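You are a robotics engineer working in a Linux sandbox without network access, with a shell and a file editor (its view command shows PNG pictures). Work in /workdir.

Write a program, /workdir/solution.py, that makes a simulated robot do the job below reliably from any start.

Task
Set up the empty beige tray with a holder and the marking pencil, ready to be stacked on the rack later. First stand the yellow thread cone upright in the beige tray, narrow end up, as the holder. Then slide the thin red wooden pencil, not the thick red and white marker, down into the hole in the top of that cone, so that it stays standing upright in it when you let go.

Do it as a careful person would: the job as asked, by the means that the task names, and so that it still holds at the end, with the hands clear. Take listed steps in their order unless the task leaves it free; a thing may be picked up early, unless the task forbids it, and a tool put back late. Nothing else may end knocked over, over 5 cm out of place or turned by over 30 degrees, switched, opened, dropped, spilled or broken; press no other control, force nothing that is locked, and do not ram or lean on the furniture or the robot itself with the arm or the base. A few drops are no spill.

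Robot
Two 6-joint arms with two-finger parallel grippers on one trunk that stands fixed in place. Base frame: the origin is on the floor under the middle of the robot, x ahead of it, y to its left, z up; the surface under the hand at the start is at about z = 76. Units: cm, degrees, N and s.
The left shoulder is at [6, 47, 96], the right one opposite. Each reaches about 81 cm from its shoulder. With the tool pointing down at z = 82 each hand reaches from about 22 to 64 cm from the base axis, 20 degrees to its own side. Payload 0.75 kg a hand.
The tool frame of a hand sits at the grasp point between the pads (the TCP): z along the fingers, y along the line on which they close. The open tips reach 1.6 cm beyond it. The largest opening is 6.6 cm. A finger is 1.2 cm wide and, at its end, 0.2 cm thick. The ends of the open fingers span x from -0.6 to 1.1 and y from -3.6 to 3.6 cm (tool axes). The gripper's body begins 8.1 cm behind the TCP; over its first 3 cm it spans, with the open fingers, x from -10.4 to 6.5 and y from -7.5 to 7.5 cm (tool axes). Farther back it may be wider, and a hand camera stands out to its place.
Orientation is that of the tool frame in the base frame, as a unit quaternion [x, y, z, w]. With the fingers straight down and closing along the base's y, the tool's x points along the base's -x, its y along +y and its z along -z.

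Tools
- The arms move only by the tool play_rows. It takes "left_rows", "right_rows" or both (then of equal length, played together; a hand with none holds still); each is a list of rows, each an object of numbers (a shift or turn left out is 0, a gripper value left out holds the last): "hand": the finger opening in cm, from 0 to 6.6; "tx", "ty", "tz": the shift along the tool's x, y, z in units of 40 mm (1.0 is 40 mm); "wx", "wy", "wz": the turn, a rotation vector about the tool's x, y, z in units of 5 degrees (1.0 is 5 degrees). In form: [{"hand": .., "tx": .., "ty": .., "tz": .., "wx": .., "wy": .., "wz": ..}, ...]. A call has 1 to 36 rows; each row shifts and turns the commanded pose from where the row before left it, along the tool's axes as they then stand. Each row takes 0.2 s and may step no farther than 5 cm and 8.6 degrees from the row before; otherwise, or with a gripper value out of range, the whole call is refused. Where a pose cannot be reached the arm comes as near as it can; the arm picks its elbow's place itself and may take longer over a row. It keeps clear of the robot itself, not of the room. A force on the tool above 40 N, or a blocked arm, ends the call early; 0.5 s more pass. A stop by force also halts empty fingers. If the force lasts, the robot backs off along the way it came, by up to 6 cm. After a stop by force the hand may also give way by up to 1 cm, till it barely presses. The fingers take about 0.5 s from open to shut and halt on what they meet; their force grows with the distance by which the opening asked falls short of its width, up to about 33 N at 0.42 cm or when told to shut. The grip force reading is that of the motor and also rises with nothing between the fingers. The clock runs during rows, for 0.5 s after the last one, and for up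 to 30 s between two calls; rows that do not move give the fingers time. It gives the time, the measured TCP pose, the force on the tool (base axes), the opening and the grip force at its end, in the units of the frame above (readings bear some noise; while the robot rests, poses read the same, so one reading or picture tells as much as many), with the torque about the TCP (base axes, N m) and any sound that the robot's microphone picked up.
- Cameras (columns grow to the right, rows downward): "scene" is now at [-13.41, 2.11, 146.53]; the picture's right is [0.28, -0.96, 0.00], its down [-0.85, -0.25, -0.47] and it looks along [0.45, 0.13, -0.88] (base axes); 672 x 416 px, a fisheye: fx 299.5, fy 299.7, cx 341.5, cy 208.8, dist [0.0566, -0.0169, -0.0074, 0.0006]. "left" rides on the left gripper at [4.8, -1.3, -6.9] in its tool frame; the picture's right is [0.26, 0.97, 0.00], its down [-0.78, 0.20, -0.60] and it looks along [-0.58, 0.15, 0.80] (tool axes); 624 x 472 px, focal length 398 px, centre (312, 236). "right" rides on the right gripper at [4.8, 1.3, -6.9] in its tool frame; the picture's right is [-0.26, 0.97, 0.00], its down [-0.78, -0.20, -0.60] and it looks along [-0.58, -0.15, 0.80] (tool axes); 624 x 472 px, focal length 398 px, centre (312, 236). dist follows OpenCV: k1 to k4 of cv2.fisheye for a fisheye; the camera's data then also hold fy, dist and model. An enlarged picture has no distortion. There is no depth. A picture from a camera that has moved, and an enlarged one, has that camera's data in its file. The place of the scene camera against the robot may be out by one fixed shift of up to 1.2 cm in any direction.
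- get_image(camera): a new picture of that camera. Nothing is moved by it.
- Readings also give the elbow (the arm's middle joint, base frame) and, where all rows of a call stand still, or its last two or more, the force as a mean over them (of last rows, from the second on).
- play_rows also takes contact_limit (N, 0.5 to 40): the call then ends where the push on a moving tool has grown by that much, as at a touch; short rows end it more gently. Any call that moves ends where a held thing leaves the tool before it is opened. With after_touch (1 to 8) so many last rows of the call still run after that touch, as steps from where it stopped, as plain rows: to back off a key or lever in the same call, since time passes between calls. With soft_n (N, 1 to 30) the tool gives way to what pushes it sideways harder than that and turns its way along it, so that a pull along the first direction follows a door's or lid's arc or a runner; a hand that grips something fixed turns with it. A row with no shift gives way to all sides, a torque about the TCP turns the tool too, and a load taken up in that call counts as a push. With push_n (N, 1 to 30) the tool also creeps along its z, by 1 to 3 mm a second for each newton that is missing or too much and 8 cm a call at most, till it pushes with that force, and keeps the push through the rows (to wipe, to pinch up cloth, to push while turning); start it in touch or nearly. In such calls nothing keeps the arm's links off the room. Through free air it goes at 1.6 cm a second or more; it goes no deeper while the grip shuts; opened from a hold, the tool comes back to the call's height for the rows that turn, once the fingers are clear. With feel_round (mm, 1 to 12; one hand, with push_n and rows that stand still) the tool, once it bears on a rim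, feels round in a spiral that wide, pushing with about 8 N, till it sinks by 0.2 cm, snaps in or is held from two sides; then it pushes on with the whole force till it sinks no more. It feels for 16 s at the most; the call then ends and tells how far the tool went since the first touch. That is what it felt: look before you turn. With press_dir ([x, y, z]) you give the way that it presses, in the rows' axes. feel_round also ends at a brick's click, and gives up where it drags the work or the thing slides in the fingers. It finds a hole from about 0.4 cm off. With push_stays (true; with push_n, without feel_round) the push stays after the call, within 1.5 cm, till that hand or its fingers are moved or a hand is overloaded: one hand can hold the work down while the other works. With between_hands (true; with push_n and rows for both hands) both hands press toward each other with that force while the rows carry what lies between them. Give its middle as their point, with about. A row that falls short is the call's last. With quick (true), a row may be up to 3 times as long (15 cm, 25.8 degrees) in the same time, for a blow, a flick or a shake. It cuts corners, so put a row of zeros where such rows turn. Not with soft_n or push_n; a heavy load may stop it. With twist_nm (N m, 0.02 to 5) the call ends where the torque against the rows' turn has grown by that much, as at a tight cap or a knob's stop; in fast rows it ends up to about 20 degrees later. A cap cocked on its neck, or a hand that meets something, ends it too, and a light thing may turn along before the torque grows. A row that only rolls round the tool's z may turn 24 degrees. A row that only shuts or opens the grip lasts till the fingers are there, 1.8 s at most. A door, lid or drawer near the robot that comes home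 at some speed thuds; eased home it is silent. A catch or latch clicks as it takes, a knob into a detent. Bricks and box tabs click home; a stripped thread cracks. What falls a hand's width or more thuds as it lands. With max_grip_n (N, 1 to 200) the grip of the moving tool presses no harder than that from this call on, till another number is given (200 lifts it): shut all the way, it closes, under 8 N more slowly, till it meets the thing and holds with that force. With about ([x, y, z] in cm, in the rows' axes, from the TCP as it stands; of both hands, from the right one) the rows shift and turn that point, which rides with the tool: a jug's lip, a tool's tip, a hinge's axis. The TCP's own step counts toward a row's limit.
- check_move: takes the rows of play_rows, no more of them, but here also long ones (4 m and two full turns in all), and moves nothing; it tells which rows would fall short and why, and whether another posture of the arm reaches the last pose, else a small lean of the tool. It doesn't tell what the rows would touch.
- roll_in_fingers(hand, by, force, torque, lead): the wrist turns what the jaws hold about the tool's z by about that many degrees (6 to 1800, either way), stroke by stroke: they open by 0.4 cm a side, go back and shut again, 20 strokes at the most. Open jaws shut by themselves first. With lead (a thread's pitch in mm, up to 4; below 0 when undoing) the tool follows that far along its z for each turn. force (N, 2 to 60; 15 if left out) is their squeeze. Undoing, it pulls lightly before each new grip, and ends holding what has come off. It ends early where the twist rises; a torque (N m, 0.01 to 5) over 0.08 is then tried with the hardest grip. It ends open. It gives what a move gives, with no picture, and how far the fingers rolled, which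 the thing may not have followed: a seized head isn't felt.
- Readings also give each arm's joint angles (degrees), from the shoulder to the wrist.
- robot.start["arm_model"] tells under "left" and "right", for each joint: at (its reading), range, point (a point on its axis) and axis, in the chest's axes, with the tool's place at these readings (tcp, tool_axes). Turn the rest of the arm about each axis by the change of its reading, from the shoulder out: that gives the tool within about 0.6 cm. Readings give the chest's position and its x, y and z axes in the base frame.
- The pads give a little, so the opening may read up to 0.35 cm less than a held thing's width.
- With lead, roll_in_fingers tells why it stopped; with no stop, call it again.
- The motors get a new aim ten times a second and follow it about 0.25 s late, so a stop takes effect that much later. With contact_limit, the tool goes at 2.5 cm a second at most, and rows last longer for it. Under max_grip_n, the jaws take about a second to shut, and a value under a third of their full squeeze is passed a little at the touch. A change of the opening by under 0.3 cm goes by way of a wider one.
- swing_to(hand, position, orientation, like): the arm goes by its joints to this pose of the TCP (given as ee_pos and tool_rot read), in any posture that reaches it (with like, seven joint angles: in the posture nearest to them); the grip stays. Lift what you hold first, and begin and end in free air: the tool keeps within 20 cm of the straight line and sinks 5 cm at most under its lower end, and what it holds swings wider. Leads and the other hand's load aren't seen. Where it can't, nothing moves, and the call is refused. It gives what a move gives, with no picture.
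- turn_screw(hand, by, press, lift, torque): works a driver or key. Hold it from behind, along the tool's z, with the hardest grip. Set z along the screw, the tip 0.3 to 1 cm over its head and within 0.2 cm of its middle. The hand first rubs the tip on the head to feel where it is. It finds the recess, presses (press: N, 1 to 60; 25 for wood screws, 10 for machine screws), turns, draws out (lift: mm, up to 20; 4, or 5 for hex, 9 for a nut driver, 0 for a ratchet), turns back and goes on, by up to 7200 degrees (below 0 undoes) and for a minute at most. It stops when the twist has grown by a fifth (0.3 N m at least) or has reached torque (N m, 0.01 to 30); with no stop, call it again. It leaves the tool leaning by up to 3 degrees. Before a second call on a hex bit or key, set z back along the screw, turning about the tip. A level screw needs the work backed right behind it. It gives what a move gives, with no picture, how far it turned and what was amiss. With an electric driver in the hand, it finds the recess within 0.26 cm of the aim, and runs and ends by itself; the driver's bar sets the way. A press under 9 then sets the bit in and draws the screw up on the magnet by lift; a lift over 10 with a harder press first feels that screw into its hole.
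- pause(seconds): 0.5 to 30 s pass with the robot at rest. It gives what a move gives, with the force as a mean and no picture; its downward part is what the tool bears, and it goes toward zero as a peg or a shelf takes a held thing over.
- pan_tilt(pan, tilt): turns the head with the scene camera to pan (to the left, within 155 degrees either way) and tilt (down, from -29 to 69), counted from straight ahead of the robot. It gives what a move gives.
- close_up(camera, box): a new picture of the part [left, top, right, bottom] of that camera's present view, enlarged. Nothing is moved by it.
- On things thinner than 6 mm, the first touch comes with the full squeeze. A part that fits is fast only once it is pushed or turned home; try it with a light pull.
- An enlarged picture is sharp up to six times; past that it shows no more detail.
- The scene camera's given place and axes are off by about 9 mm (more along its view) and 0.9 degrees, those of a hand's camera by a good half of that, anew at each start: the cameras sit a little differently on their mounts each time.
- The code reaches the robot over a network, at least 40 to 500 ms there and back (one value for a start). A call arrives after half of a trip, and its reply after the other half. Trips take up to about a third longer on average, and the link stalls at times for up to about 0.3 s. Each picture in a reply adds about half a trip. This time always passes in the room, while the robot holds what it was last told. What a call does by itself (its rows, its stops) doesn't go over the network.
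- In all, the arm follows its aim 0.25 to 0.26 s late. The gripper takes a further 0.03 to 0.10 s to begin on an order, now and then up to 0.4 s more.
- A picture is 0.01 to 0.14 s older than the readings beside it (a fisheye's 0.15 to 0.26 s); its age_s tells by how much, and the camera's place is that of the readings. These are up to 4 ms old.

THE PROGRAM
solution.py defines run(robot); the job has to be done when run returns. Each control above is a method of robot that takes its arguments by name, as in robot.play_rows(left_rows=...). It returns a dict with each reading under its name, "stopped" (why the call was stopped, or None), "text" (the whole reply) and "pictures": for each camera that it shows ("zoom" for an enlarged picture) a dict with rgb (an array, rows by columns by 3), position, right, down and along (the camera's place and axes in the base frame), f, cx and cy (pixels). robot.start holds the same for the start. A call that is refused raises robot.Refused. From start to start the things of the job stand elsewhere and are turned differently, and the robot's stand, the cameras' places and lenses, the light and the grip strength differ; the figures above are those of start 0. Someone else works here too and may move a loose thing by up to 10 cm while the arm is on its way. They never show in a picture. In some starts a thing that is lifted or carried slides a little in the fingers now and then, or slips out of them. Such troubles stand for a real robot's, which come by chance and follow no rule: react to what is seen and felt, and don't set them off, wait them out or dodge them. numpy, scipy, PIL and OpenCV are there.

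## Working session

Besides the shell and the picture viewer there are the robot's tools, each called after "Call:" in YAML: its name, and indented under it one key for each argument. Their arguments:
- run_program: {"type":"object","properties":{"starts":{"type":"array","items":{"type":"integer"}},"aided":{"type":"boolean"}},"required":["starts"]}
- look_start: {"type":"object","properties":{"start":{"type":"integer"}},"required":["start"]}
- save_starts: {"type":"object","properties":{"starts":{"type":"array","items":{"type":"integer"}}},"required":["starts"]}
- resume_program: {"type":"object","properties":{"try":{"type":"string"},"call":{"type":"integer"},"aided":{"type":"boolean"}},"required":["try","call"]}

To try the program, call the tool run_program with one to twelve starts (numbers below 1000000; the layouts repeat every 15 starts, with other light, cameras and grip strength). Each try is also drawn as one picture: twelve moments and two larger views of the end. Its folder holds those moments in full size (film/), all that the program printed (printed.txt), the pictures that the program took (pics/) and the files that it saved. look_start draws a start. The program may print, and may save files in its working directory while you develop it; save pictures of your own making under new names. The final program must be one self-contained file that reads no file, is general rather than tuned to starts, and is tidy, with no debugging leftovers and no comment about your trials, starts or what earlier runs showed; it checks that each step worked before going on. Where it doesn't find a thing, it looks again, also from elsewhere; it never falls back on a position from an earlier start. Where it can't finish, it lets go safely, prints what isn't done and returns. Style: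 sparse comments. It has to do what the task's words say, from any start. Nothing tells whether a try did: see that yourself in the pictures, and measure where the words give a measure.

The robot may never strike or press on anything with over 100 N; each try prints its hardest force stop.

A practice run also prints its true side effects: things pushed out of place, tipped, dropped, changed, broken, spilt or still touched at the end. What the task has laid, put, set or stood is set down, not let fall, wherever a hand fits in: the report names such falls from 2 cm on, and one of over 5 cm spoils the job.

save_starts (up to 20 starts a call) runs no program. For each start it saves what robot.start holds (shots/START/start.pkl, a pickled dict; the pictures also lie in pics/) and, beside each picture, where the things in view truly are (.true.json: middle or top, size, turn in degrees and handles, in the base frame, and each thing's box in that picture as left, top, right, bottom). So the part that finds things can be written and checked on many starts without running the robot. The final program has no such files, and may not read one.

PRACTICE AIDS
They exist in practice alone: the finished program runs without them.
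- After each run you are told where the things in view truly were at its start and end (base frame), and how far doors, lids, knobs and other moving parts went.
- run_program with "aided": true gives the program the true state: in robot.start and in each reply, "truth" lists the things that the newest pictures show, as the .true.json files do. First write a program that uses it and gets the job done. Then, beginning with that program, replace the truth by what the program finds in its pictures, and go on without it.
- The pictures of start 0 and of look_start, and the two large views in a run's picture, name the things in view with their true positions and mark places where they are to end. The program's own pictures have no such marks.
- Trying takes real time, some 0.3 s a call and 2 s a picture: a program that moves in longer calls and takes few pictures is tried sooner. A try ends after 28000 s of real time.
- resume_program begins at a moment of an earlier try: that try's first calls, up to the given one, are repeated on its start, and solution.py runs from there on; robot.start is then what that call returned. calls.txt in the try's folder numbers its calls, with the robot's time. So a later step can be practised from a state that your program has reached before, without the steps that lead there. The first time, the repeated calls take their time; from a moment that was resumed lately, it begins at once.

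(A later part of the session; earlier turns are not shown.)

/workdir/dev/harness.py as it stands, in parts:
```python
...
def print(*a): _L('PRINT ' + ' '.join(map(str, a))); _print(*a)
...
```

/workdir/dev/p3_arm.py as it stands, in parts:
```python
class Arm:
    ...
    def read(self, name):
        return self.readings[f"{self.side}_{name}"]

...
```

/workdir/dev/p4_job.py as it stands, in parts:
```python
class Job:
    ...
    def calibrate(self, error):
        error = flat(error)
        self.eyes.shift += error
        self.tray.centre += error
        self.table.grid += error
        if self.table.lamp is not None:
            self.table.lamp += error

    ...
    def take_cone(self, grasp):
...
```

```bash
cd /workdir && cat dev/p3_arm.py; cat dev/harness.py; cat build
```

```text
class Arm:
    """One arm: its kinematics, and moves given as poses in the base frame."""

    def __init__(self, robot, readings, side):
        self.robot, self.readings, self.side = robot, readings, side
        model = robot.start["arm_model"][side]
        point = np.array(model["point"])
        self.shoulder = point[1] + robot.start["chest position"]
        self.upper, self.fore = norm(point[3] - point[1]), norm(point[5] - point[3])
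        self.hand = norm(model["tcp"] - point[5])
        self.bend = angle(point[3] - point[1], UP) * np.sign(point[3][0] - point[1][0]) - model["at"][1]
        self.limits = np.delete(model["range"], 2, axis=0)
        self.sign = 1.0 if side == "right" else -1.0

    def read(self, name):
        return self.readings[f"{self.side}_{name}"]

    @property
    def p(self):
        return np.array(self.read("ee_pos"), float)

    @property
    def R(self):
        return Rotation.from_quat(self.read("tool_rot")).as_matrix()

    @property
    def pose(self):
        return self.p, self.R

    @property
    def width(self):
        return self.read("grip_width")

    def bearing(self, p):
        return azimuth(p - self.shoulder)

    def posed(self, p, pitch, lean=0.0, roll=0.0):
        """Tool axes at p: pitch from straight up in the arm's plane, lean out of it, roll."""
        return euler("Z", self.bearing(p)) @ euler("YXZ", [pitch, lean, roll])

    def angles(self, p, R):
        a = Rotation.from_matrix(euler("Z", -self.bearing(p)) @ R).as_euler("YXZ", degrees=True)
        return np.array([a[0] % 360, a[1], a[2]])

    def links(self, wrist):
        """The pitch of the upper arm and of the forearm for a place of the wrist."""
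        r, z = apart(wrist, self.shoulder), wrist[2] - self.shoulder[2]
        d = np.hypot(r, z)
        upper = np.arctan2(r, z) - np.arccos(min(1.0, (self.upper**2 + d**2 - self.fore**2) / (2 * self.upper * d)))
        fore = np.arctan2(r - self.upper * np.sin(upper), z - self.upper * np.cos(upper))
        return np.degrees(upper), np.degrees(fore) % 360

    def joints(self, p, R):
        """Joint angles for a pose, or None where it is out of reach."""
        wrist = p - self.hand * R[:, 2]
        out = wrist - self.shoulder
        if not 15 < norm(out) < self.upper + self.fore - 0.7 or norm(out[:2]) < 9:
            return None
        upper, fore = self.links(wrist)
        M = euler("ZY", [azimuth(out), fore]).T @ R
        twist = (azimuth(M[:, 2]) + 90) % 180 - 90 if norm(M[:2, 2]) > 0.02 else 0.0
        M = euler("Z", -twist) @ M
        pitch = np.degrees(np.arctan2(M[0, 2], M[2, 2]))
        roll = azimuth((euler("Y", -pitch) @ M)[:, 0])
        lift = upper - self.bend
        q = np.array([azimuth(out), lift, fore - lift, twist, pitch, roll])
        if np.any(q < self.limits[:, 0] + 1) or np.any(q > self.limits[:, 1] - 1):
            return None
        return np.insert(q * [self.sign, 1, 1, self.sign, 1, self.sign], 2, 0.0)

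    def nearest(self, p, angles):
        """The pose with these angles, drawn toward the middle of the arm's range till it is in reach."""
        R = self.posed(p, *angles)
        inward = at_height(self.shoulder + 42 * heading(self.bearing(p)), p[2]) - p
        places = (p + share * inward for share in np.linspace(0, 1, 31))
        return next((place for place in places if self.joints(place, R) is not None), p), R

    def line(self, start, end, shares):
        """Poses along a straight line; the lean fades where the wrist is straight, lest it flip over."""
        def kink(p, pitch):
            return pitch - self.links(p - self.hand * self.posed(p, pitch)[:, 2])[1] + 1e-9

        angles = np.array([self.angles(*start), self.angles(*end)])
        kinks = np.array([kink(start[0], angles[0, 0]), kink(end[0], angles[1, 0])])
        poses = []
        for share in shares:
            weights = np.array([1 - share, share])
            p, (pitch, _, roll) = weights @ [start[0], end[0]], weights @ angles
            lean = weights * np.clip(2 * kink(p, pitch) / kinks - 1, 0, 1) @ angles[:, 1]
            poses.append((p, self.posed(p, pitch, lean, roll)))
        return poses

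    def swing(self, end):
        return norm(self.angles(*end) - self.angles(*self.pose)) + abs(self.bearing(end[0]) - self.bearing(self.p))

    def rows(self, poses):
        steps = [[*((p1 - p0) @ R0 / 4), *(turn_vector(R0.T @ R1) / 5)]
                 for (p0, R0), (p1, R1) in zip(poses, poses[1:])]
        return [dict(zip(("tx", "ty", "tz", "wx", "wy", "wz"), map(float, step))) for step in steps]

    def route(self, p, R):
        """Stops that lead to a pose over the things on the table, turning the hand near the robot."""
        high = max(p[2], TRAVEL_HEIGHT)
        old, new = self.angles(*self.pose), self.angles(p, R)
        stops = [(at_height(self.p, TRAVEL_HEIGHT), old)] if self.p[2] < TRAVEL_HEIGHT - 3 else []
        if norm(new - old) > 30:
            stops += [(np.array([min(place[0], 36.0), place[1], high]), angles)
                      for place, angles in ((self.p, old), (p, new)) if place[0] > 38]
        return [self.nearest(*stop) for stop in [*stops, (at_height(p, high), new), (p, new)]]

    def can_pass(self, stops):
        poses = [self.pose]
        for stop in stops:
            poses += self.line(poses[-1], stop, np.linspace(0, 1, 36 // len(stops) + 1)[1:])
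        try:
            return "fall short" not in self.robot.check_move(**{f"{self.side}_rows": self.rows(poses)})["text"]
        except self.robot.Refused:
            return False

    def order(self, control, **arguments):
        try:
            reply = control(**arguments)
        except self.robot.Refused as refusal:
            raise Setback(f"the {self.side} arm refused a move: {refusal}") from refusal
        self.readings.update(reply)
        if reply["stopped"]:
            raise Setback(f"the {self.side} arm was stopped: {reply['stopped']}")

    def play(self, rows, **options):
        for i in range(0, len(rows), 36):
            self.order(self.robot.play_rows, **{f"{self.side}_rows": rows[i:i + 36]}, **options)

    def move(self, p, R=None, speed=3.0, spin=7.0):
        """Goes to a pose at about `speed` cm and `spin` degrees a row."""
        end = (p, self.R if R is None else R)
        count = int(np.ceil(1.35 * max(norm(p - self.p) / speed, self.swing(end) / spin, 0.1)))
        while True:
            t = np.linspace(0, 1, count + 1)
            poses = self.line(self.pose, end, 0.3 * t + 0.7 * t * t * (3 - 2 * t))
            if all(norm(turn_vector(a[1].T @ b[1])) < 8.3 for a, b in zip(poses, poses[1:])):
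                return self.play(self.rows(poses))
            count += 2

    def reach(self, p, R=None, within=0.3, **pace):
        """Goes to a pose and takes up what the soft joints leave of the way."""
        R = self.R if R is None else R
        for _ in range(3):
            self.move(p, R, **pace)
            if norm((p - self.p) * [1, 1, 0.5]) < within and norm(turn_vector(R.T @ self.R)) < 2:
                break

    def travel(self, p, R, within=0.5):
        *stops, end = self.route(p, R)
        for stop in stops:
            if norm(stop[0] - end[0]) > 1:
                self.move(*stop)
        self.reach(*end, within=within)

    def grip(self, opening, **options):
        self.play([{"hand": float(opening)}, {}, {}], **options)

    def press_down(self):
        """Creeps down till the hand or its load bears on something, then takes the push off."""
        for _ in range(7):
            height = self.p[2]
            self.play([{}] * 7, push_n=2.5, press_dir=(-self.R[2]).tolist())
            if height - self.p[2] < 0.25 and self.read("force")[2] > 1.5:
                return self.move(self.p + 0.45 * UP)
        raise Setback("the hand found nothing to bear on")

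    def park(self):
        p = np.array([28.0, -50.0 * self.sign, 112.0])
        R = self.posed(p, 180)
        if norm(self.p - p) > 4 or angle(self.R[:, 2], -UP) > 10:
            self.travel(p, R, within=3)
        if abs(self.read("joint angles")[4]) > 90:
            self.order(self.robot.swing_to, hand=self.side, position=p.tolist(), like=self.joints(p, R).tolist(),
                       orientation=Rotation.from_matrix(R).as_quat().tolist())


@dataclass
class Grasp:
    """A hold on a rod: how far from its foot, from which side, and the tool's pitch against it."""
    arm: Arm
    height: float
    side: np.ndarray
    pitch: float
    flip: float = 0.0
    ahead: float = 0.0
    roll: float = None

    def pose(self, rod, back=0.0):
        R = frame(rod.axis, self.side) @ euler("YZ", [self.pitch, self.flip])
        p = rod.at(self.height) - self.ahead * R[:, 2]
        pitch, lean, roll = self.arm.angles(p, R)
        self.roll = roll if self.roll is None else self.roll + wrap(roll - self.roll)
        return p - back * R[:, 2], self.arm.posed(p, pitch, lean, np.clip(self.roll, -168, 168))

    @property
    def held(self):
        """The rod in the tool's frame once the pads have centred it."""
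        axis = UP @ euler("YZ", [self.pitch, self.flip])
        return Rod(np.array([0, 0, self.ahead]) - self.height * axis, axis)


def placing(held, goal, facing):
    """The tool pose that brings a held rod to a goal, with the hand facing that way round it."""
    R = frame(goal.axis, facing) @ frame(held.axis, np.array([-1.0, 0.0, 1.0])).T
    return goal.foot - R @ held.foot, R


def hand_balls(p, R, opening):
    """The hand as balls: their middles and radii, the fingertips first."""
    y = opening / 2
    half = [(0, y + 0.1, 1.2, 0.4), (0, y + 0.7, -1.5, 0.9), (0, y + 1.5, -5, 1.8), (0, 5.2, -10.5, 2.6),
            (4.8, 1.0, -8.5, 2.4), (-7.6, 2.0, -11, 3.5), (0, 0, -11, 3.5), (0, 0, -16, 4.0), (0, 0, -21, 4.5)]
    balls = np.array([(x, sign * y, z, r) for x, y, z, r in half for sign in (1, -1)])
    return p + balls[:, :3] @ R.T, balls[:, 3]


# ---- development harness ----
import traceback as _tb, functools as _ft
np.set_printoptions(precision=2, suppress=True, linewidth=200)
_log = []
_state = dict(n=0, T={}, t=0)
def _f(x):
    if isinstance(x, Rod): return f'Rod({np.round(x.foot,2)},{np.round(x.axis,2)},tilt {x.tilt:.1f})'
    if isinstance(x, Grasp): return f'Grasp({x.arm.side},h{x.height},side{np.round(x.side,2)},p{x.pitch},f{x.flip},roll{x.roll and round(x.roll)})'
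    if isinstance(x, Tray): return f'Tray({np.round(x.centre,1)},{x.yaw})'
    if isinstance(x, Arm): return x.side
    if isinstance(x, (tuple, list)): return '(' + ','.join(map(_f, x)) + ')'
    if isinstance(x, np.ndarray): return str(np.round(x, 2)) if x.size <= 3 else '.'
    if isinstance(x, float): return f'{x:.2f}'
    if isinstance(x, (View, Job)): return ''
    return str(x)
def _L(s): _log.append(f"{_state['n']:3d} {_state['t']:5.1f} {s}")
class _Proxy:
    def __init__(s, r): s._r = r; s.start = r.start; s.Refused = r.Refused
    def __getattr__(s, name):
        f = getattr(s._r, name)
        def call(**k):
            r = f(**k); _state['n'] += 1; _state['t'] = r.get('time_s', _state['t'])
            for t in r.get('truth', []):
                n = t['name']
                if n == 'thread cone' and t['centre'][2] > 87 and t['centre'][1] > 22 and t['centre'][0] > 52: continue
                if n in ('thread cone', 'pencil', 'button tray'):
                    v = (t['centre'], t['yaw'], t['tilt']); o = _state['T'].get(n)
                    if o is None or norm(np.array(o[0]) - v[0]) > 0.25 or abs(o[2] - v[2]) > 2:
                        _state['T'][n] = v; _L(f'      T {n} {v}')
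            if name == 'play_rows':
                sd = 'left' if 'left_rows' in k else 'right'; rows = k[sd + '_rows']
                o = {a: b for a, b in k.items() if 'rows' not in a and a != 'press_dir'}
                _L(f"    > {sd[0]} n{len(rows)} {rows[0].get('hand','')} {o or ''} p{r[sd+'_ee_pos']} F{r[sd+'_force']} w{r[sd+'_grip_width']} q{np.round(r[sd+'_joint angles']).astype(int).tolist()} {r['stopped'] or ''} {'SHORT' if 'short' in r['text'] else ''} {[l for l in r['text'].splitlines() if 'sound' in l.lower() or 'heard' in l.lower()] or ''}")
            if name == 'check_move' and 'short' in r['text']: _L('    ? ' + r['text'][:200])
            return r
        return call
def _wrap(owner, name):
    f = owner[name] if isinstance(owner, dict) else getattr(owner, name)
    @_ft.wraps(f)
    def g(*a, **k):
        if not isinstance(owner, dict): _L(f'{name}({",".join(filter(None,map(_f,a)))})')
        r = f(*a, **k)
        if r is not None or isinstance(owner, dict): _L(f'  {name} -> {_f(r)}')
        return r
    if isinstance(owner, dict): owner[name] = g
    else: setattr(owner, name, g)
for _n in 'find_cone track_cone find_tray lying_pencil standing_pencil holds_pencil'.split(): _wrap(globals(), _n)
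for _n in 'survey calibrate clear_spot take_cone cone_slid carry_cone follow_tray lower_cone plan_pencil take_pencil approach_pencil check_swivel insert_pencil lower_pencil draw_pencil_out lay_pencil let_go release'.split():
    if hasattr(Job, _n): _wrap(Job, _n)
_run, _print = run, print
def print(*a): _L('PRINT ' + ' '.join(map(str, a))); _print(*a)
def run(robot):
    try: _run(_Proxy(robot))
    except BaseException: _log.append(_tb.format_exc()); raise
    finally: open('log.txt', 'w').write('\n'.join(_log) + '\n')
#!/bin/bash
cd /workdir/dev; if [ "$1" = final ]; then cat p1_geom.py p2_see.py p3_arm.py p4_job.py > ../solution.py; else cat p1_geom.py p2_see.py p3_arm.py p4_job.py harness.py $1 > ../solution.py; fi; cd ..; python3 -m py_compile solution.py && wc -l solution.py
```

```bash
cd /workdir && cat dev/p2_see.py; cat lg lq sm; ls runs | tail -20
```

```text
def table_grid(x_range, y_range, step, z):
    xs, ys = np.arange(*x_range, step), np.arange(*y_range, step)
    return np.stack(np.meshgrid(xs, ys, [z], indexing="ij"), -1)[:, :, 0]


def table_colour(view):
    pixels = view.project(table_grid((36, 56), (-50, 45), 1.0, TABLE).reshape(-1, 3))
    colours = view.sample(pixels[view.shows(pixels)])
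    total = colours.sum(1)
    return np.median(colours[total > 0.7 * np.percentile(total, 75)], axis=0)


def yellow_outlines(view):
    """Edge points of the yellow patches in a picture, the largest patch first."""
    red, yellow, bright = np.moveaxis(view.tint, -1, 0)
    mask = (yellow > 0.55) & (red > -0.1) & (red < 0.36) & (bright > 0.1)
    mask = cv2.morphologyEx(mask.astype(np.uint8), cv2.MORPH_OPEN, np.ones((3, 3), np.uint8))
    smooth = cv2.GaussianBlur(mask.astype(np.float32), (0, 0), 2.0)
    slope = np.dstack(np.gradient(smooth)[::-1])
    contours = cv2.findContours(mask, cv2.RETR_EXTERNAL, cv2.CHAIN_APPROX_NONE)[0]
    outlines = []
    for contour in sorted(contours, key=cv2.contourArea, reverse=True)[:4]:
        points = contour[::max(1, len(contour) // 220), 0].astype(float)
        points = points[view.shows(points, 6)]
        if cv2.contourArea(contour) < 150 or len(points) < 30:
            continue
        out = -unit(view.sample(points, slope))
        steps = np.arange(-3.5, 4.6, 0.5)
        across = view.sample(points[:, None] + steps[:, None] * out[:, None])
        change = across[:, :1] - across[:, -1:]
        share = ((across - across[:, -1:]) * change).sum(-1) / ((change**2).sum(-1) + 1e-6)
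        edge = steps[0] - 0.25 + 0.5 * np.clip(share, 0, 1).sum(1)
        weight = np.where(across[:, -1].max(-1) > 0.3, 1.0, 0.3)
        outlines.append((points + edge[:, None] * out, weight, cv2.contourArea(contour)))
    return outlines


def cone_hull(view, cone):
    t = np.linspace(0, 2 * np.pi, 48, endpoint=False)
    ring = np.column_stack([np.cos(t), np.sin(t)]) @ frame(cone.axis, view.p - cone.foot)[:, :2].T
    pixels = view.project(np.vstack([cone.at(h) + r * ring for h, r in CONE_PROFILE]))
    return pixels[cv2.convexHull(pixels.astype(np.float32), returnPoints=False)[:, 0]]


def fit_cone(view, outline, guess, place_slack, tilt_slack):
    """The cone whose outline fits the edge points best, and the share of them that it explains."""
    points, weight, _ = outline
    axes = frame(guess.axis, view.p - guess.foot)

    def cone(x):
        axis = unit(axes @ [x[3], x[4], 1.0])
        return Rod(guess.at(6.0) + x[:3] - 6.0 * axis, axis)

    def outside(x):
        hull = cone_hull(view, cone(x))
        normal = unit((np.roll(hull, -1, 0) - hull) @ [[0, -1], [1, 0]])
        return (points @ normal.T - (hull * normal).sum(1)).max(1)

    x = np.zeros(5)
    stiffness = 3.0 / np.array([*place_slack, *np.radians([tilt_slack] * 2)])
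    fine = max(0.8, 0.03 * view.scale(guess.at(6.0)))
    for tolerance in (30 * fine, 5 * fine, fine):
        def misfit(x):
            e = outside(x) / tolerance
            return np.r_[weight * np.sign(e) * np.sqrt(np.log1p(e * e)), x * stiffness * fine / tolerance]
        x = optimize.least_squares(misfit, x, x_scale=[1, 1, 1, 0.2, 0.2], max_nfev=25, ftol=1e-4).x
    return cone(x), float(np.average(np.abs(outside(x)) < 1.5 * fine, weights=weight))


def cone_cover(view, cone):
    """The share of the cone's outline, as far as no hand hides it, that is yellow."""
    mask = np.zeros(view.rgb.shape[:2], np.uint8)
    cv2.fillConvexPoly(mask, np.clip(cone_hull(view, cone), -5000, 5000).astype(np.int32), 1)
    _, yellow, bright = view.tint[mask > 0].T
    return np.sum(yellow > 0.55) / max(1, np.sum((yellow > 0.55) | (bright > 0.4)))


def track_cone(view, guess, tilt_slack=4.0):
    """The cone near where it is expected, or None."""
    best, least = None, 1.25
    for outline, slide in product(yellow_outlines(view)[:1], (0, -3, -6, 3)):
        cone, share = fit_cone(view, outline, Rod(guess.at(slide), guess.axis), [4.0] * 3, tilt_slack)
        cover = cone_cover(view, cone)
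        if share > 0.5 and cover > 0.7 and share + cover > least:
            best, least = cone, share + cover + 0.03
            if cover > 0.88:
                break
    return best


def underside(cone):
    """The height of the cone's lowest point."""
    return min(cone.at(h)[2] - r * norm(cone.axis[:2]) for h, r in [(0.0, 3.1), CONE_PROFILE[1]])


def find_cone(view):
    """The cone standing, leaning or lying anywhere on the table, or None."""
    for outline in yellow_outlines(view):
        middle = outline[0].mean(0)
        place = view.hit(middle, TABLE + 5.6)
        if not (10 < place[0] < 80 and abs(place[1]) < 75 and outline[2] > 10 * view.scale(place)**2):
            continue
        cone, share = fit_cone(view, outline, Rod(at_height(place, TABLE), UP), [4, 4, 0.5], 3.0)
        if share < 0.68 or cone.tilt > 8:
            place = view.hit(middle, TABLE + 3.0)
            fits = [fit_cone(view, outline, Rod(place - 5.6 * heading(yaw), heading(yaw)), [4, 4, 0.5], 25.0)
                    for yaw in range(0, 360, 45)]
            cone, share = max([(cone, share + 0.08), *fits], key=lambda fit: fit[1])
        if share > 0.5 and cone_cover(view, cone) > 0.7:
            middle = view.along_ray(cone.at(5.6), cone.at(5.6)[2] + TABLE + 0.2 - underside(cone))
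            axis = UP if cone.tilt < 6 else cone.axis
            return Rod(middle - 5.6 * axis, axis)
    return None


def turned_grids(centre, half, step, yaws):
    """Square grids on a level plane; the first index runs along the yaw."""
    s = np.arange(-half, half, step)
    for yaw in yaws:
        yield yaw, centre + s[:, None, None] * heading(yaw) + s[None, :, None] * heading(yaw + 90)


def either_side(image, reach, axis):
    return np.roll(image, reach, axis), np.roll(image, -reach, axis)


def find_tray(view, centre, half, yaws=range(0, 180, 3)):
    """The rectangle of the tray's shaded walls, and how clearly it shows."""
    step = 0.25
    best = (None, 0.0)
    for yaw, grid in turned_grids(at_height(centre, TABLE + 1.0), half, step, yaws):
        red, yellow, bright = np.moveaxis(view.tint_at(grid), -1, 0)
        beige = (np.abs(red) < 0.15) & (np.abs(yellow) < 0.25) & (bright > 0.2)
        level = cv2.GaussianBlur(np.log(bright + 0.05), (0, 0), 1.2)
        sides = []
        for axis in (0, 1):
            shade = np.minimum(*either_side(level, 6, axis)) - level
            shade = np.clip(shade / 0.12, -0.3, 1) * np.logical_and(*either_side(beige, 6, axis)) * beige
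            shade = ndimage.uniform_filter1d(shade, int((2 * TRAY_HALF[1 - axis] - 2) / step), 1 - axis)
            sides += either_side(ndimage.uniform_filter1d(shade, 3, axis), round((TRAY_HALF[axis] - 0.2) / step), axis)
        score = sum(np.sqrt(np.maximum(side, 0) + 0.05) for side in sides)**2 / 16 - 0.05
        score *= cv2.blur(beige.astype(np.float32), (40, 60)) > 0.3
        i = np.unravel_index(score.argmax(), score.shape)
        if score[i] > best[1]:
            best = (Tray(at_height(grid[i], TABLE), yaw), float(score[i]))
    return best


class Table:
    """Where the table top is bare, and where the lamp stands on it."""

    def __init__(self, view):
        self.grid = table_grid((15, 76), (-65, 55), 0.5, TABLE)
        red, yellow, bright = np.moveaxis(view.tint_at(self.grid), -1, 0)
        self.bare = (np.abs(red) < 0.13) & (yellow > -0.3) & (bright > 0.5)
        pink = ndimage.distance_transform_edt((red > 0.17) & (yellow < -0.22) & (bright > 0.3))
        self.lamp = self.grid[pink >= pink.max() / 2].mean(0) - [1.5, 0, 0] if pink.max() > 4 else None

    def room(self, without):
        """Per grid point: the distance to the nearest thing or edge, not counting a rod that has gone."""
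        gone = apart(self.grid[:, :, None], without.at(np.arange(0, 20.0, 2))).min(-1) < 4
        return 0.5 * ndimage.distance_transform_edt(np.pad(self.bare | gone, 1))[1:-1, 1:-1]


def paint(tint):
    """How much a tint is the pencil's red rather than the lamp's pink or a dark corner."""
    red, yellow, bright = np.moveaxis(tint, -1, 0)
    red = (red - 2.0 * np.clip(-yellow - 0.33, 0, 0.15)) / np.sqrt(bright + 0.03)
    return np.clip(red, 0, 1) * np.clip((bright - 0.05) / 0.08, 0, 1)


def pure_red(tint):
    return (tint[..., 1] > -0.38 * tint[..., 0]) & (tint[..., 2] > 0.25)


def red_strokes(view, centre, half, count=4):
    """The most likely places of a thin red line of the pencil's length lying on the table."""
    step, found = 0.25, []
    for yaw, grid in turned_grids(at_height(centre, TABLE + 0.5), half, step, range(0, 180, 3)):
        tint = view.tint_at(grid)
        red = paint(tint)
        ridge = np.clip((red - np.maximum(*either_side(red, 3, 1))) / 0.2, 0, 1)
        ridge *= (np.minimum(*either_side(tint[..., 2], 4, 1)) > 0.3) & pure_red(tint) & (grid[..., 0] < FAR_LIMIT)
        score = ndimage.uniform_filter1d(ridge, int(13 / step), 0)
        score -= 0.5 * np.maximum(*either_side(score, int(16 / step), 0))
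        for _ in range(2):
            i, j = np.unravel_index(score.argmax(), score.shape)
            found.append((score[i, j], grid[i, j], heading(yaw)))
            score[max(0, i - 60):i + 60, max(0, j - 12):j + 12] = 0
    strokes = []
    for score, middle, axis in sorted(found, key=lambda f: -f[0]):
        if score > 0.15 and all(norm(middle - other.at(8.6)) > 5 for other in strokes):
            strokes.append(Rod(middle - 8.6 * axis, axis))
    return strokes[:count]


def trace_pencil(view, guess, slack, span=(1.5, 14.8)):
    """The plane through the camera that holds the pencil: its normal, and how clear the line is."""
    heights = np.linspace(*span, 60)
    heights = heights[view.shows(view.project(guess.at(heights)), 2)]
    if len(heights) < 12:
        return None, 0.0
    heights = np.linspace(heights[0], heights[-1], 60)
    side = unit(np.cross(guess.axis, guess.foot - view.p))
    step = 0.05
    offsets = step * np.arange(-round((slack + 1) / step), round((slack + 1) / step) + 1)
    strip = guess.at(heights)[:, None] + offsets[:, None] * side
    red = paint(view.tint_at(strip))
    core = ndimage.uniform_filter1d(red, 11, 1)
    ground = np.maximum(*either_side(ndimage.uniform_filter1d(red, 3, 1), 14, 1))
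    ridge = np.clip((core - ground) / 0.25, 0, 1)
    ends = np.arange(20, len(offsets) - 20, 2)
    t, rows = np.linspace(0, 1, 60), np.arange(60)
    lines = np.rint(ends[:, None, None] * (1 - t) + ends[None, :, None] * t).astype(int)
    scores = (ridge[rows, lines] + 0.2 * (core - ground)[rows, lines]).mean(-1)
    line = lines[np.unravel_index(scores.argmax(), scores.shape)]
    good = ridge[rows, line] > 0.4
    if good.sum() < 12:
        return None, 0.0
    window = line[good, None] + np.arange(-13, 14)
    excess = red[rows[good, None], window] - ground[rows, line][good, None]
    mass = np.clip(excess / excess.max(1, keepdims=True) * 4 - 1, 0, 1)
    middle = (mass * offsets[window]).sum(1) / mass.sum(1)
    weight = np.ones(len(middle))
    for _ in range(6):
        fit = np.polyfit(heights[good], middle, 1, w=weight)
        weight = 1 / np.hypot(1, (np.polyval(fit, heights[good]) - middle) / 0.04)
    a, b = (guess.at(h) + np.polyval(fit, h) * side - view.p for h in span)
    return unit(np.cross(a, b)), float(ridge[rows, line].mean())


def pencil_ends(view, guess, slack, hidden_below=-99.0):
    """Slides the pattern of point, paint, ferrule and eraser along a line: shift and match."""
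    step = 0.05
    heights = np.arange(-slack - 2, PENCIL_LENGTH + slack + 2, step)
    side = unit(np.cross(guess.axis, guess.foot - view.p))
    tint = view.tint_at(guess.at(heights)[:, None] + np.arange(-8, 9)[:, None] * 0.1 * side)
    red = paint(tint)
    ridge = red[:, 5:12].max(1) - np.minimum(red[:, :2].mean(1), red[:, -2:].mean(1)).clip(0)
    core = tint[:, 7:10].mean(1)
    wood = np.clip((core[:, 1] - 0.75 * core[:, 0]) / 0.1, 0, 1) * (ridge > 0.08) * (core[:, 1] > 0.1)
    seen = ((core[:, 2] > 0.25) | (ridge > 0.5)) & (heights > hidden_below)
    painted = (np.clip((ridge - 0.1) / 0.2, 0, 1) * (1 - wood) * 2 - 1) * seen
    shifts = np.arange(-slack, slack + step, step)
    h = heights - shifts[:, None]
    pattern = ((h > 1.5) & (h < 14.7)) | ((h > 16.1) & (h < PENCIL_LENGTH))
    match = (pattern @ painted + ((h > 0.4) & (h < 1.5)) @ (wood * seen)) * step
    return float(np.median(shifts[match > match.max() - 0.03])), float(match.max())


def crossing(planes, guess):
    """The rod in which two planes (normal, point) meet, level with a guess."""
    normals = [normal for normal, _ in planes]
    axis = unit(np.cross(*normals))
    axis *= np.sign(axis @ guess.axis)
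    return Rod(np.linalg.solve([*normals, axis], [n @ p for n, p in planes] + [axis @ guess.foot]), axis)


def at_rest(view, pencil, tray):
    """Moves a pencil along the lines of sight to where the table, the tray's floor and its rim bear it."""
    along = np.linspace(-0.5, 0.5, 70) * PENCIL_LENGTH
    slopes = np.linspace(-0.4, 0.4, 81)
    for _ in range(3):
        inside = tray.inside(pencil.at(along + PENCIL_LENGTH / 2))
        ground = np.full(70, TRAY_FLOOR * (inside.mean() > 0))
        if inside.max() > 0.8 and inside.min() < -0.8:
            ground = np.where(np.abs(inside) < 0.3, TRAY_RIM, TRAY_FLOOR * (inside > 0))
        middles = (ground - np.outer(slopes, along)).max(1) + 0.01 * np.abs(slopes)
        heights = TABLE + 0.4 + middles.min() + slopes[middles.argmin()] * along[[0, -1]]
        a, b = map(view.along_ray, pencil.at([0, PENCIL_LENGTH]), heights)
        pencil = Rod((a + b) / 2 - unit(b - a) * PENCIL_LENGTH / 2, unit(b - a))
    return pencil


def lying_pencil(view, guess, slack, tray):
    """The pencil lying near a guess, and how much of its pattern is seen (cm)."""
    for reach in (slack, 0.4):
        normal, _ = trace_pencil(view, guess, reach)
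        if normal is None:
            return None, 0.0
        level = frame(guess.axis, UP)[:, 0]
        guess = at_rest(view, crossing([(normal, view.p), (level, guess.foot)], guess), tray)
    turned = Rod(guess.at(PENCIL_LENGTH), -guess.axis)
    fits = [(rod, *pencil_ends(view, rod, slack + 1.5)) for rod in (guess, turned)]
    rod, shift, match = fits[int(fits[1][2] > fits[0][2] + 0.3)]
    tint = view.tint_at(rod.at(shift + np.linspace(2, 14, 30)))
    if np.sum(pure_red(tint) & (paint(tint) > 0.3)) < 0.4 * np.sum(paint(tint) > 0.3):
        return None, 0.0
    return Rod(rod.at(shift), rod.axis), match


def standing_pencil(views, guess, slack, cone):
    """The pencil over or in the cone's hole, from two views, or None."""
    hidden = (cone.at(CONE_HEIGHT) - guess.foot) @ guess.axis
    for reach in (slack, 0.5):
        normals = [trace_pencil(view, guess, reach, (max(hidden + 0.8, 1.5), 13.0))[0] for view in views]
        if any(normal is None for normal in normals):
            return None
        guess = crossing([(normal, view.p) for normal, view in zip(normals, views)], guess)
    if hidden > 3:
        return guess
    shifts, matches = np.transpose([pencil_ends(view, guess, 3.5, hidden) for view in views])
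    if matches.max() < 2.5:
        return None
    agreed = abs(shifts[0] - shifts[1]) < 1
    return Rod(guess.at(shifts.mean() if agreed else shifts[matches.argmax()]), guess.axis)


def holds_pencil(view, cone):
    """Whether the pencil's red shows on the white top of the cone's tube."""
    disc = table_grid((-1, 1.01), (-1, 1.01), 0.1, 0.0).reshape(-1, 3)
    red, yellow, _ = view.tint_at(cone.at(CONE_HEIGHT) + disc[apart(disc, 0) < 1.05]).T
    return np.mean((red > 0.35) & (yellow < red)) > 0.09


class Eyes:
    """The cameras; `shift` is the scene camera's error as a hand's camera has measured it."""

    def __init__(self, robot):
        self.robot, self.shift = robot, np.zeros(3)
        self.colours = {side: table_colour(View(robot.start["pictures"][side])) for side in ("left", "right")}
        robot.pan_tilt(pan=-10, tilt=52)
        self.wide = View(robot.get_image(camera="scene")["pictures"]["scene"])
        self.colours["scene"] = table_colour(self.wide)

    def developed(self, picture, camera):
        view = View(picture, self.colours[camera])
        if camera == "scene":
            view.p += self.shift
        return view

    def view(self, camera):
        return self.developed(self.robot.get_image(camera=camera)["pictures"][camera], camera)

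    def zoom(self, point, half):
        radius = min(half * self.wide.f[0] / norm(point - self.wide.p), self.wide.size[1] / 2 - 1)
        middle = np.clip(self.wide.project(point - self.shift), radius, self.wide.size - radius)
        box = np.r_[middle - radius, middle + radius].tolist()
        return self.developed(self.robot.close_up(camera="scene", box=box)["pictures"]["zoom"], "scene")
#!/bin/bash
# lg RUN [from] [to] [all]
f=/workdir/runs/$1/log.txt; a=${2:-0}; b=${3:-9999}
if [ -n "$4" ]; then awk -v a=$a -v b=$b '$1+0>=a && $1+0<=b' $f; else awk -v a=$a -v b=$b '$1+0>=a && $1+0<=b' $f | grep -vE "^ *[0-9]+ +[0-9.]+ +> .*\]  *$"; fi | sed 's/  */ /g; s/\[ /[/g; s/ \]/]/g' | cut -c1-170
#!/bin/bash
# quiet log
/workdir/lg "$@" | grep -vE "\? (right|left)|cone_slid|find_tray|holds_pencil -> False|survey|clear_spot\(|plan_pencil\(|-> right|-> left" | cut -c1-140
#!/bin/bash
# sm RUNPREFIX : one-line summary per run
for r in /workdir/runs/$1_*; do echo "$(basename $r): $(grep -v '^$' $r/printed.txt | sed 's/Setback: //; s/the //g; s/stopped in row.*hand)://; s/; commanded.*//' | cut -c1-45 | tr '\n' '|')"; done
010_start1
010_start12
010_start2
010_start4
010_start5
010_start7
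011_start10
011_start11
011_start13
011_start20
011_start5
011_start6
011_start8
011_start9
012_start20
012_start23
012_start35
012_start5
012_start8
013_start5
```

```bash
cd /workdir && for r in runs/01[012]_*; do echo "== $r"; grep -A3 -E "take_cone\(" $r/log.txt | grep -v "> " | head -0; python3 - "$r" <<'E'
import sys,re
L=open(sys.argv[1]+'/log.txt').read().splitlines()
last=None
for i,l in enumerate(L):
    if 'take_cone(' in l:
        prev=[x for x in L[:i] if 'find_cone ->' in x][-1]
        nxt=[x for x in L[i:] if 'find_cone ->' in x][:1]
        cal=[x for x in L[i:i+25] if 'calibrate(' in x][:1]
        f=lambda s: re.sub(r'\s+',' ',s.split('->')[-1])[:60]
        print('  ',f(prev),'|',f(nxt[0]) if nxt else None,'|',re.sub(r'\s+',' ',cal[0])[-30:] if cal else None)
E
done
```

```text
== runs/010_start1
    Rod([ 31.54 -12.87 76.23],[0. 0. 1.],tilt 0.0) |  Rod([ 31.54 -12.87 76.24],[0. 0. 1.],tilt 0.0) | calibrate([-0.16 -1.55 -0.87])
== runs/010_start12
    Rod([ 48.54 -36.75 76.22],[0. 0. 1.],tilt 0.0) |  Rod([ 41.36 -42.58 76.22],[0. 0. 1.],tilt 0.0) | calibrate([-1.03 -0.99 -0.46])
    Rod([ 41.29 -42.56 76.23],[0. 0. 1.],tilt 0.0) |  Rod([ 41.11 -42.4 76.36],[0. 0. 1.],tilt 0.0) | calibrate([-1.03 -0.99 -0.46])
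== runs/010_start2
    Rod([32.9 -3.84 76.24],[0. 0. 1.],tilt 0.0) |  Rod([32.91 -3.84 76.24],[0. 0. 1.],tilt 0.0) | .9 calibrate([1.74 2.29 0.32])
== runs/010_start4
    Rod([ 41.46 -22.37 76.24],[0. 0. 1.],tilt 0.0) |  Rod([ 41.45 -22.37 76.24],[0. 0. 1.],tilt 0.0) |  calibrate([-1.12 2.73 -1.06])
    Rod([ 40.67 -19.74 76.24],[0. 0. 1.],tilt 0.0) |  Rod([ 35.31 -21. 76.25],[0. 0. 1.],tilt 0.0) | calibrate([ 0.27 -0.87 -1.26])
    Rod([ 31.92 -21.8 76.24],[0. 0. 1.],tilt 0.0) |  Rod([ 31.95 -21.81 76.24],[0. 0. 1.],tilt 0.0) | calibrate([ 0.27 -0.87 -1.26])
== runs/010_start5
    Rod([ 24.18 -15.82 76.22],[0. 0. 1.],tilt 0.0) |  Rod([ 24.2 -15.81 76.22],[0. 0. 1.],tilt 0.0) |  calibrate([ 1.92 0.38 -0.24])
    Rod([ 26.29 -15.5 76.22],[0. 0. 1.],tilt 0.0) |  Rod([ 26.29 -15.52 76.23],[0. 0. 1.],tilt 0.0) | calibrate([ 0.61 -0.37 -0.06])
    Rod([28.56 -9.52 79.3 ],[-0.21 -0.98 0.01],tilt 89.6) |  Rod([28.5 -9.65 79.3 ],[-0.19 -0.98 -0.02],tilt 91.2) |  calibrate([ 0.83 0.96 -0.46])
== runs/010_start7
    Rod([37.9 -5.09 76.26],[0. 0. 1.],tilt 0.0) |  Rod([47.02 -5.71 76.33],[0. 0. 1.],tilt 0.0) | None
    Rod([47.07 -5.67 76.28],[0. 0. 1.],tilt 0.0) |  Rod([46.98 -5.73 76.37],[0. 0. 1.],tilt 0.0) | calibrate([ 3.73 -1.11 -0.2 ])
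== runs/011_start10
    Rod([ 45.5 -31.35 76.26],[0. 0. 1.],tilt 0.0) |  Rod([ 45.51 -31.35 76.26],[0. 0. 1.],tilt 0.0) | calibrate([ 4.45 -0.06 -1.45])
== runs/011_start11
    Rod([45.16 -8.66 76.26],[0. 0. 1.],tilt 0.0) |  Rod([45.16 -8.65 76.26],[0. 0. 1.],tilt 0.0) | calibrate([-1.36 -1.12 -1.89])
== runs/011_start13
    Rod([ 32.49 -20.14 76.29],[0. 0. 1.],tilt 0.0) |  None | None
== runs/011_start20
    Rod([ 25.2 -16.22 76.23],[0. 0. 1.],tilt 0.0) |  Rod([ 25.2 -16.22 76.23],[0. 0. 1.],tilt 0.0) |  calibrate([ 1.43 1.09 -0.64])
== runs/011_start5
    Rod([ 24.19 -15.81 76.22],[0. 0. 1.],tilt 0.0) |  Rod([ 24.18 -15.81 76.22],[0. 0. 1.],tilt 0.0) | .6 calibrate([ 2. 0.36 -0.22])
    Rod([ 26.49 -15.13 76.22],[0. 0. 1.],tilt 0.0) |  Rod([ 26.5 -15.15 76.22],[0. 0. 1.],tilt 0.0) | calibrate([ 0.58 -0.37 -0.05])
== runs/011_start6
    Rod([ 33.72 -12.98 76.25],[0. 0. 1.],tilt 0.0) |  Rod([ 33.71 -12.99 76.25],[0. 0. 1.],tilt 0.0) | calibrate([-0.51 -0.31 -1.3 ])
== runs/011_start8
    Rod([ 33.68 -17.98 76.23],[0. 0. 1.],tilt 0.0) |  Rod([ 35.95 -22.56 76.23],[0. 0. 1.],tilt 0.0) |  calibrate([-1.52 1.26 -0.41])
    Rod([ 35.95 -22.51 76.22],[0. 0. 1.],tilt 0.0) |  Rod([ 35.96 -22.52 76.23],[0. 0. 1.],tilt 0.0) |  calibrate([-1.52 1.26 -0.41])
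    Rod([35.46 7.99 79.24],[-0.66 -0.73 0.2 ],tilt 78.7) |  Rod([35.43 7.93 79.23],[-0.67 -0.71 0.22],tilt 77.5) |  calibrate([ 1.58 0.04 -0.46])
== runs/011_start9
    Rod([43.23 -9.56 76.22],[0. 0. 1.],tilt 0.0) |  Rod([37.41 -7.59 76.22],[0. 0. 1.],tilt 0.0) | 41.9 calibrate([1.2 0.5 0.26])
    Rod([34.13 -6.48 76.22],[0. 0. 1.],tilt 0.0) |  Rod([34.12 -6.5 76.22],[0. 0. 1.],tilt 0.0) | 41.9 calibrate([1.2 0.5 0.26])
== runs/012_start20
    Rod([ 25.19 -16.23 76.23],[0. 0. 1.],tilt 0.0) |  Rod([ 25.2 -16.21 76.23],[0. 0. 1.],tilt 0.0) |  calibrate([ 2.51 0.14 -0.42])
    Rod([ 28.92 -22.47 76.23],[0. 0. 1.],tilt 0.0) |  Rod([ 28.92 -22.5 76.23],[0. 0. 1.],tilt 0.0) |  calibrate([ 2.51 0.14 -0.42])
== runs/012_start23
    Rod([ 31.35 -16.33 76.24],[0. 0. 1.],tilt 0.0) |  Rod([ 31.36 -16.32 76.28],[0. 0. 1.],tilt 0.0) |  calibrate([ 2.3 -0.69 -0.09])
== runs/012_start35
    Rod([ 26.15 -17.17 76.22],[0. 0. 1.],tilt 0.0) |  Rod([ 27.4 -17.23 76.22],[0. 0. 1.],tilt 0.0) | .3 calibrate([4.59 1.08 0.05])
    Rod([41.35 2.78 77.17],[-0.3 0.08 0.95],tilt 18.2) |  Rod([41.32 2.82 77.15],[-0.3 0.07 0.95],tilt 17.8) | None
    Rod([41.36 2.78 77.17],[-0.3 0.08 0.95],tilt 18.2) |  None | .5 calibrate([-5.7 0.39 0.13])
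    Rod([41.38 2.79 77.17],[-0.3 0.08 0.95],tilt 18.3) |  Rod([41.3 2.81 77.14],[-0.29 0.07 0.95],tilt 17.6) | .5 calibrate([-5.7 0.39 0.13])
== runs/012_start5
    Rod([ 24.18 -15.81 76.22],[0. 0. 1.],tilt 0.0) |  Rod([ 24.2 -15.81 76.22],[0. 0. 1.],tilt 0.0) | 2 calibrate([ 1.92 0.4 -0.22])
== runs/012_start8
    Rod([ 33.7 -17.98 76.22],[0. 0. 1.],tilt 0.0) |  Rod([ 33.68 -17.99 76.23],[0. 0. 1.],tilt 0.0) |  calibrate([-1.32 0.97 -0.34])
```

```bash
cd /workdir && cat dev/d.py; cat py; head -30 runs/012_start8/calls.txt; ./lg 012_start8 0 45 | head -70
```

```text
import sys,json,pickle,glob,os,time
for _p in ['p1_geom','p2_see','p3_arm']:
    if os.path.exists(f'/workdir/dev/{_p}.py'): exec(compile(open(f'/workdir/dev/{_p}.py').read(),_p,'exec'))
np.set_printoptions(precision=2,suppress=True,linewidth=200)
def load(f):
    f=f[:-4] if f.endswith('.png') else f
    d=json.load(open(f+'.json')); d['rgb']=cv2.imread(f+'.png')[...,::-1].copy(); return View(d)
def show(rgb,f='/tmp/a.png'): cv2.imwrite(f,np.clip(rgb,0,255).astype(np.uint8)[...,::-1])
def tile(ims,cols,w=None):
    ims=[np.clip(i,0,255).astype(np.uint8) for i in ims]
    if w: ims=[cv2.resize(i,(w,int(i.shape[0]*w/i.shape[1])),interpolation=cv2.INTER_AREA) for i in ims]
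    H=max(i.shape[0] for i in ims);W=max(i.shape[1] for i in ims)
    out=np.zeros((H*((len(ims)+cols-1)//cols),W*cols,3),np.uint8)
    for k,i in enumerate(ims): out[k//cols*H:k//cols*H+i.shape[0],k%cols*W:k%cols*W+i.shape[1]]=i
    return out
def dots(im,uv,col=(0,255,255),r=1):
    for u in np.reshape(uv,(-1,2)):
        if abs(u).max()<5000: cv2.circle(im,(int(round(u[0])),int(round(u[1]))),r,col,-1)
CN,PN,TN='thread cone','pencil','button tray'
def data(run): return pickle.load(open(f'/workdir/runs/{run}/data.pkl','rb'))
R6=[f'006_start{s}' for s in (1,2,3,4,5,7,8,10,12,14)]
def white(v):
    g=np.stack(np.meshgrid(np.arange(36,56,1.),np.arange(-50,45,1.),[76.]),-1).reshape(-1,3)
    uv=v.project(g); c=v.sample(uv[v.shows(uv)]); s=c.sum(1)
    return np.median(c[s>0.7*np.percentile(s,75)],0)
def views(r):
    D=data(r); W={c:table_colour(load(f'/workdir/runs/{r}/pics/000_{c}')) for c in('left','right')}
    W['scene']=table_colour(View(D[0]['pic']))
    for e in D: e['v']=View(e['pic'],W[e['cam']]); e['run']=r
    return D
def rgb8(v): return np.ascontiguousarray(np.clip(v.rgb*[185,172,140],0,255).astype(np.uint8))
def tcone(e):
    t=e['T'][CN]; return Rod(np.array(t['centre'])-5.8*UP,UP)
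def tpen(e):
    t=e['T'][PN]; d=heading(t['yaw']); return Rod(np.array(t['centre'])+8.6*d,-d)
def loadc(run,n,cam):
    first=sorted(glob.glob(f'/workdir/runs/{run}/pics/*_scene.png'))[1]
    W=table_colour(load(first)) if cam in('zoom','scene') else table_colour(load(f'/workdir/runs/{run}/pics/000_{cam}'))
    f=f'/workdir/runs/{run}/pics/{n:03d}_{cam}'
    d=json.load(open(f+'.json')); d['rgb']=cv2.imread(f+'.png')[...,::-1].copy(); return View(d,W)
#!/bin/bash
cd /workdir; PYTHONPATH=$PYTHONPATH:/workdir/dev exec python3 "$@"
1 4.1 s play_rows
2 10.3 s play_rows
3 12.3 s pan_tilt
4 12.5 s get_image
5 12.9 s get_image
6 13.5 s close_up
7 14.0 s close_up
8 14.8 s close_up
9 16.1 s check_move
10 16.4 s check_move
11 17.7 s play_rows
12 21.9 s play_rows
13 23.5 s play_rows
14 23.7 s close_up
15 24.5 s get_image
16 26.2 s play_rows
17 26.4 s get_image
18 28.9 s play_rows
19 29.8 s play_rows
20 30.1 s get_image
21 32.0 s play_rows
22 32.2 s get_image
23 34.9 s play_rows
24 35.1 s get_image
25 37.2 s play_rows
26 37.4 s get_image
27 39.0 s play_rows
28 39.2 s get_image
29 41.6 s play_rows
30 41.8 s get_image
 0 0.0 survey()
 1 4.1 T thread cone ([33.1, -17.1, 81.8], 158.0, 0)
 1 4.1 T button tray ([33.7, 7.1, 77.0], 83.0, 0)
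 1 4.1 T pencil ([39.7, -36.6, 76.4], -27.0, 0)
 6 12.3 find_cone -> Rod([33.54 -17.88 76.24],[0. 0. 1.],tilt 0.0)
 7 12.3 find_cone -> Rod([33.7 -17.98 76.22],[0. 0. 1.],tilt 0.0)
 8 12.3 find_tray -> (Tray([34.2 5.9 76.],81),0.95)
 9 12.3 ? right hand would fall short: row 14, 15, 16, 17, 18, 19, 20, 21, 26, 27, 28, 29, 30, 31, 32, 33 (row 14: the arm can't take that pose from this posture; short b
 10 12.3 take_cone(Grasp(right,h7.4,side[0.69 0.72 0.],p150,f0.0,roll0.0))
 14 23.5 find_cone -> Rod([33.68 -17.99 76.23],[0. 0. 1.],tilt 0.0)
 15 23.5 track_cone -> Rod([32.57 -17.28 75.9],[-0.03 0.04 1.],tilt 2.6)
 15 23.5 calibrate([-1.32 0.97 -0.34])
 17 26.2 track_cone -> Rod([32.49 -17.13 75.99],[-0.02 0.04 1.],tilt 2.5)
 20 29.8 track_cone -> Rod([32.39 -17.07 76.09],[-0.02 0.03 1.],tilt 2.2)
 22 32.0 track_cone -> Rod([32.31 -17.1 76.07],[-0.02 0.02 1.],tilt 1.9)
 23 34.9 T thread cone ([32.9, -16.7, 81.8], 156.0, 0)
 24 34.9 track_cone -> Rod([32.04 -16.71 76.09],[-0.02 0.03 1.],tilt 2.1)
 24 34.9 carry_cone(Rod([32.89 6.91 76.4],[0. 0. 1.],tilt 0.0))
 25 37.2 T thread cone ([32.4, -17.0, 84.0], 157.0, 1)
 25 37.2 cone_slid()
 26 37.2 track_cone -> Rod([31.61 -17.17 78.32],[-0.01 0.04 1.],tilt 2.6)
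 26 37.2 cone_slid -> False
 27 39.0 T thread cone ([32.4, -16.9, 85.6], 157.0, 1)
 27 39.0 cone_slid()
 28 39.0 track_cone -> Rod([31.61 -17.16 79.96],[-0.01 0.04 1.],tilt 2.5)
 28 39.0 cone_slid -> False
 29 41.6 T thread cone ([32.9, -11.9, 87.1], 161.0, 1)
 29 41.6 cone_slid()
 30 41.6 track_cone -> Rod([32.32 -12.01 81.46],[-0.04 0.01 1.],tilt 2.6)
 30 41.6 cone_slid -> False
 31 44.4 T thread cone ([33.1, -6.7, 85.7], 165.0, 1)
 31 44.4 cone_slid()
 32 44.4 track_cone -> Rod([32.44 -6.81 80.06],[-0.04 0.01 1.],tilt 2.5)
 32 44.4 cone_slid -> False
 33 47.0 T thread cone ([33.3, -1.7, 85.4], 169.0, 1)
 33 47.0 cone_slid()
 34 47.0 track_cone -> Rod([32.63 -1.96 79.55],[-0.04 0.02 1.],tilt 2.5)
 34 47.0 cone_slid -> False
 35 49.5 T thread cone ([33.4, 3.3, 85.5], 172.0, 0)
 35 49.5 cone_slid()
 36 49.5 track_cone -> Rod([32.85 3.04 79.97],[-0.04 0.02 1.],tilt 2.3)
 36 49.5 cone_slid -> False
 37 51.9 T thread cone ([33.5, 7.4, 85.6], 174.0, 1)
 37 51.9 cone_slid()
 38 51.9 track_cone -> Rod([32.92 7.19 79.93],[-0.04 0.01 1.],tilt 2.3)
 38 51.9 cone_slid -> False
 38 51.9 follow_tray(Rod([32.89 6.91 76.4],[0. 0. 1.],tilt 0.0))
 39 51.9 find_tray -> (Tray([32.9 7.2 76.],81),0.69)
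 39 51.9 lower_cone()
 40 55.3 T thread cone ([33.6, 7.7, 83.5], 174.0, 1)
 41 57.4 T thread cone ([33.7, 7.9, 82.2], 174.0, 0)
 43 60.6 release(6.60)
 45 64.8 survey()
```

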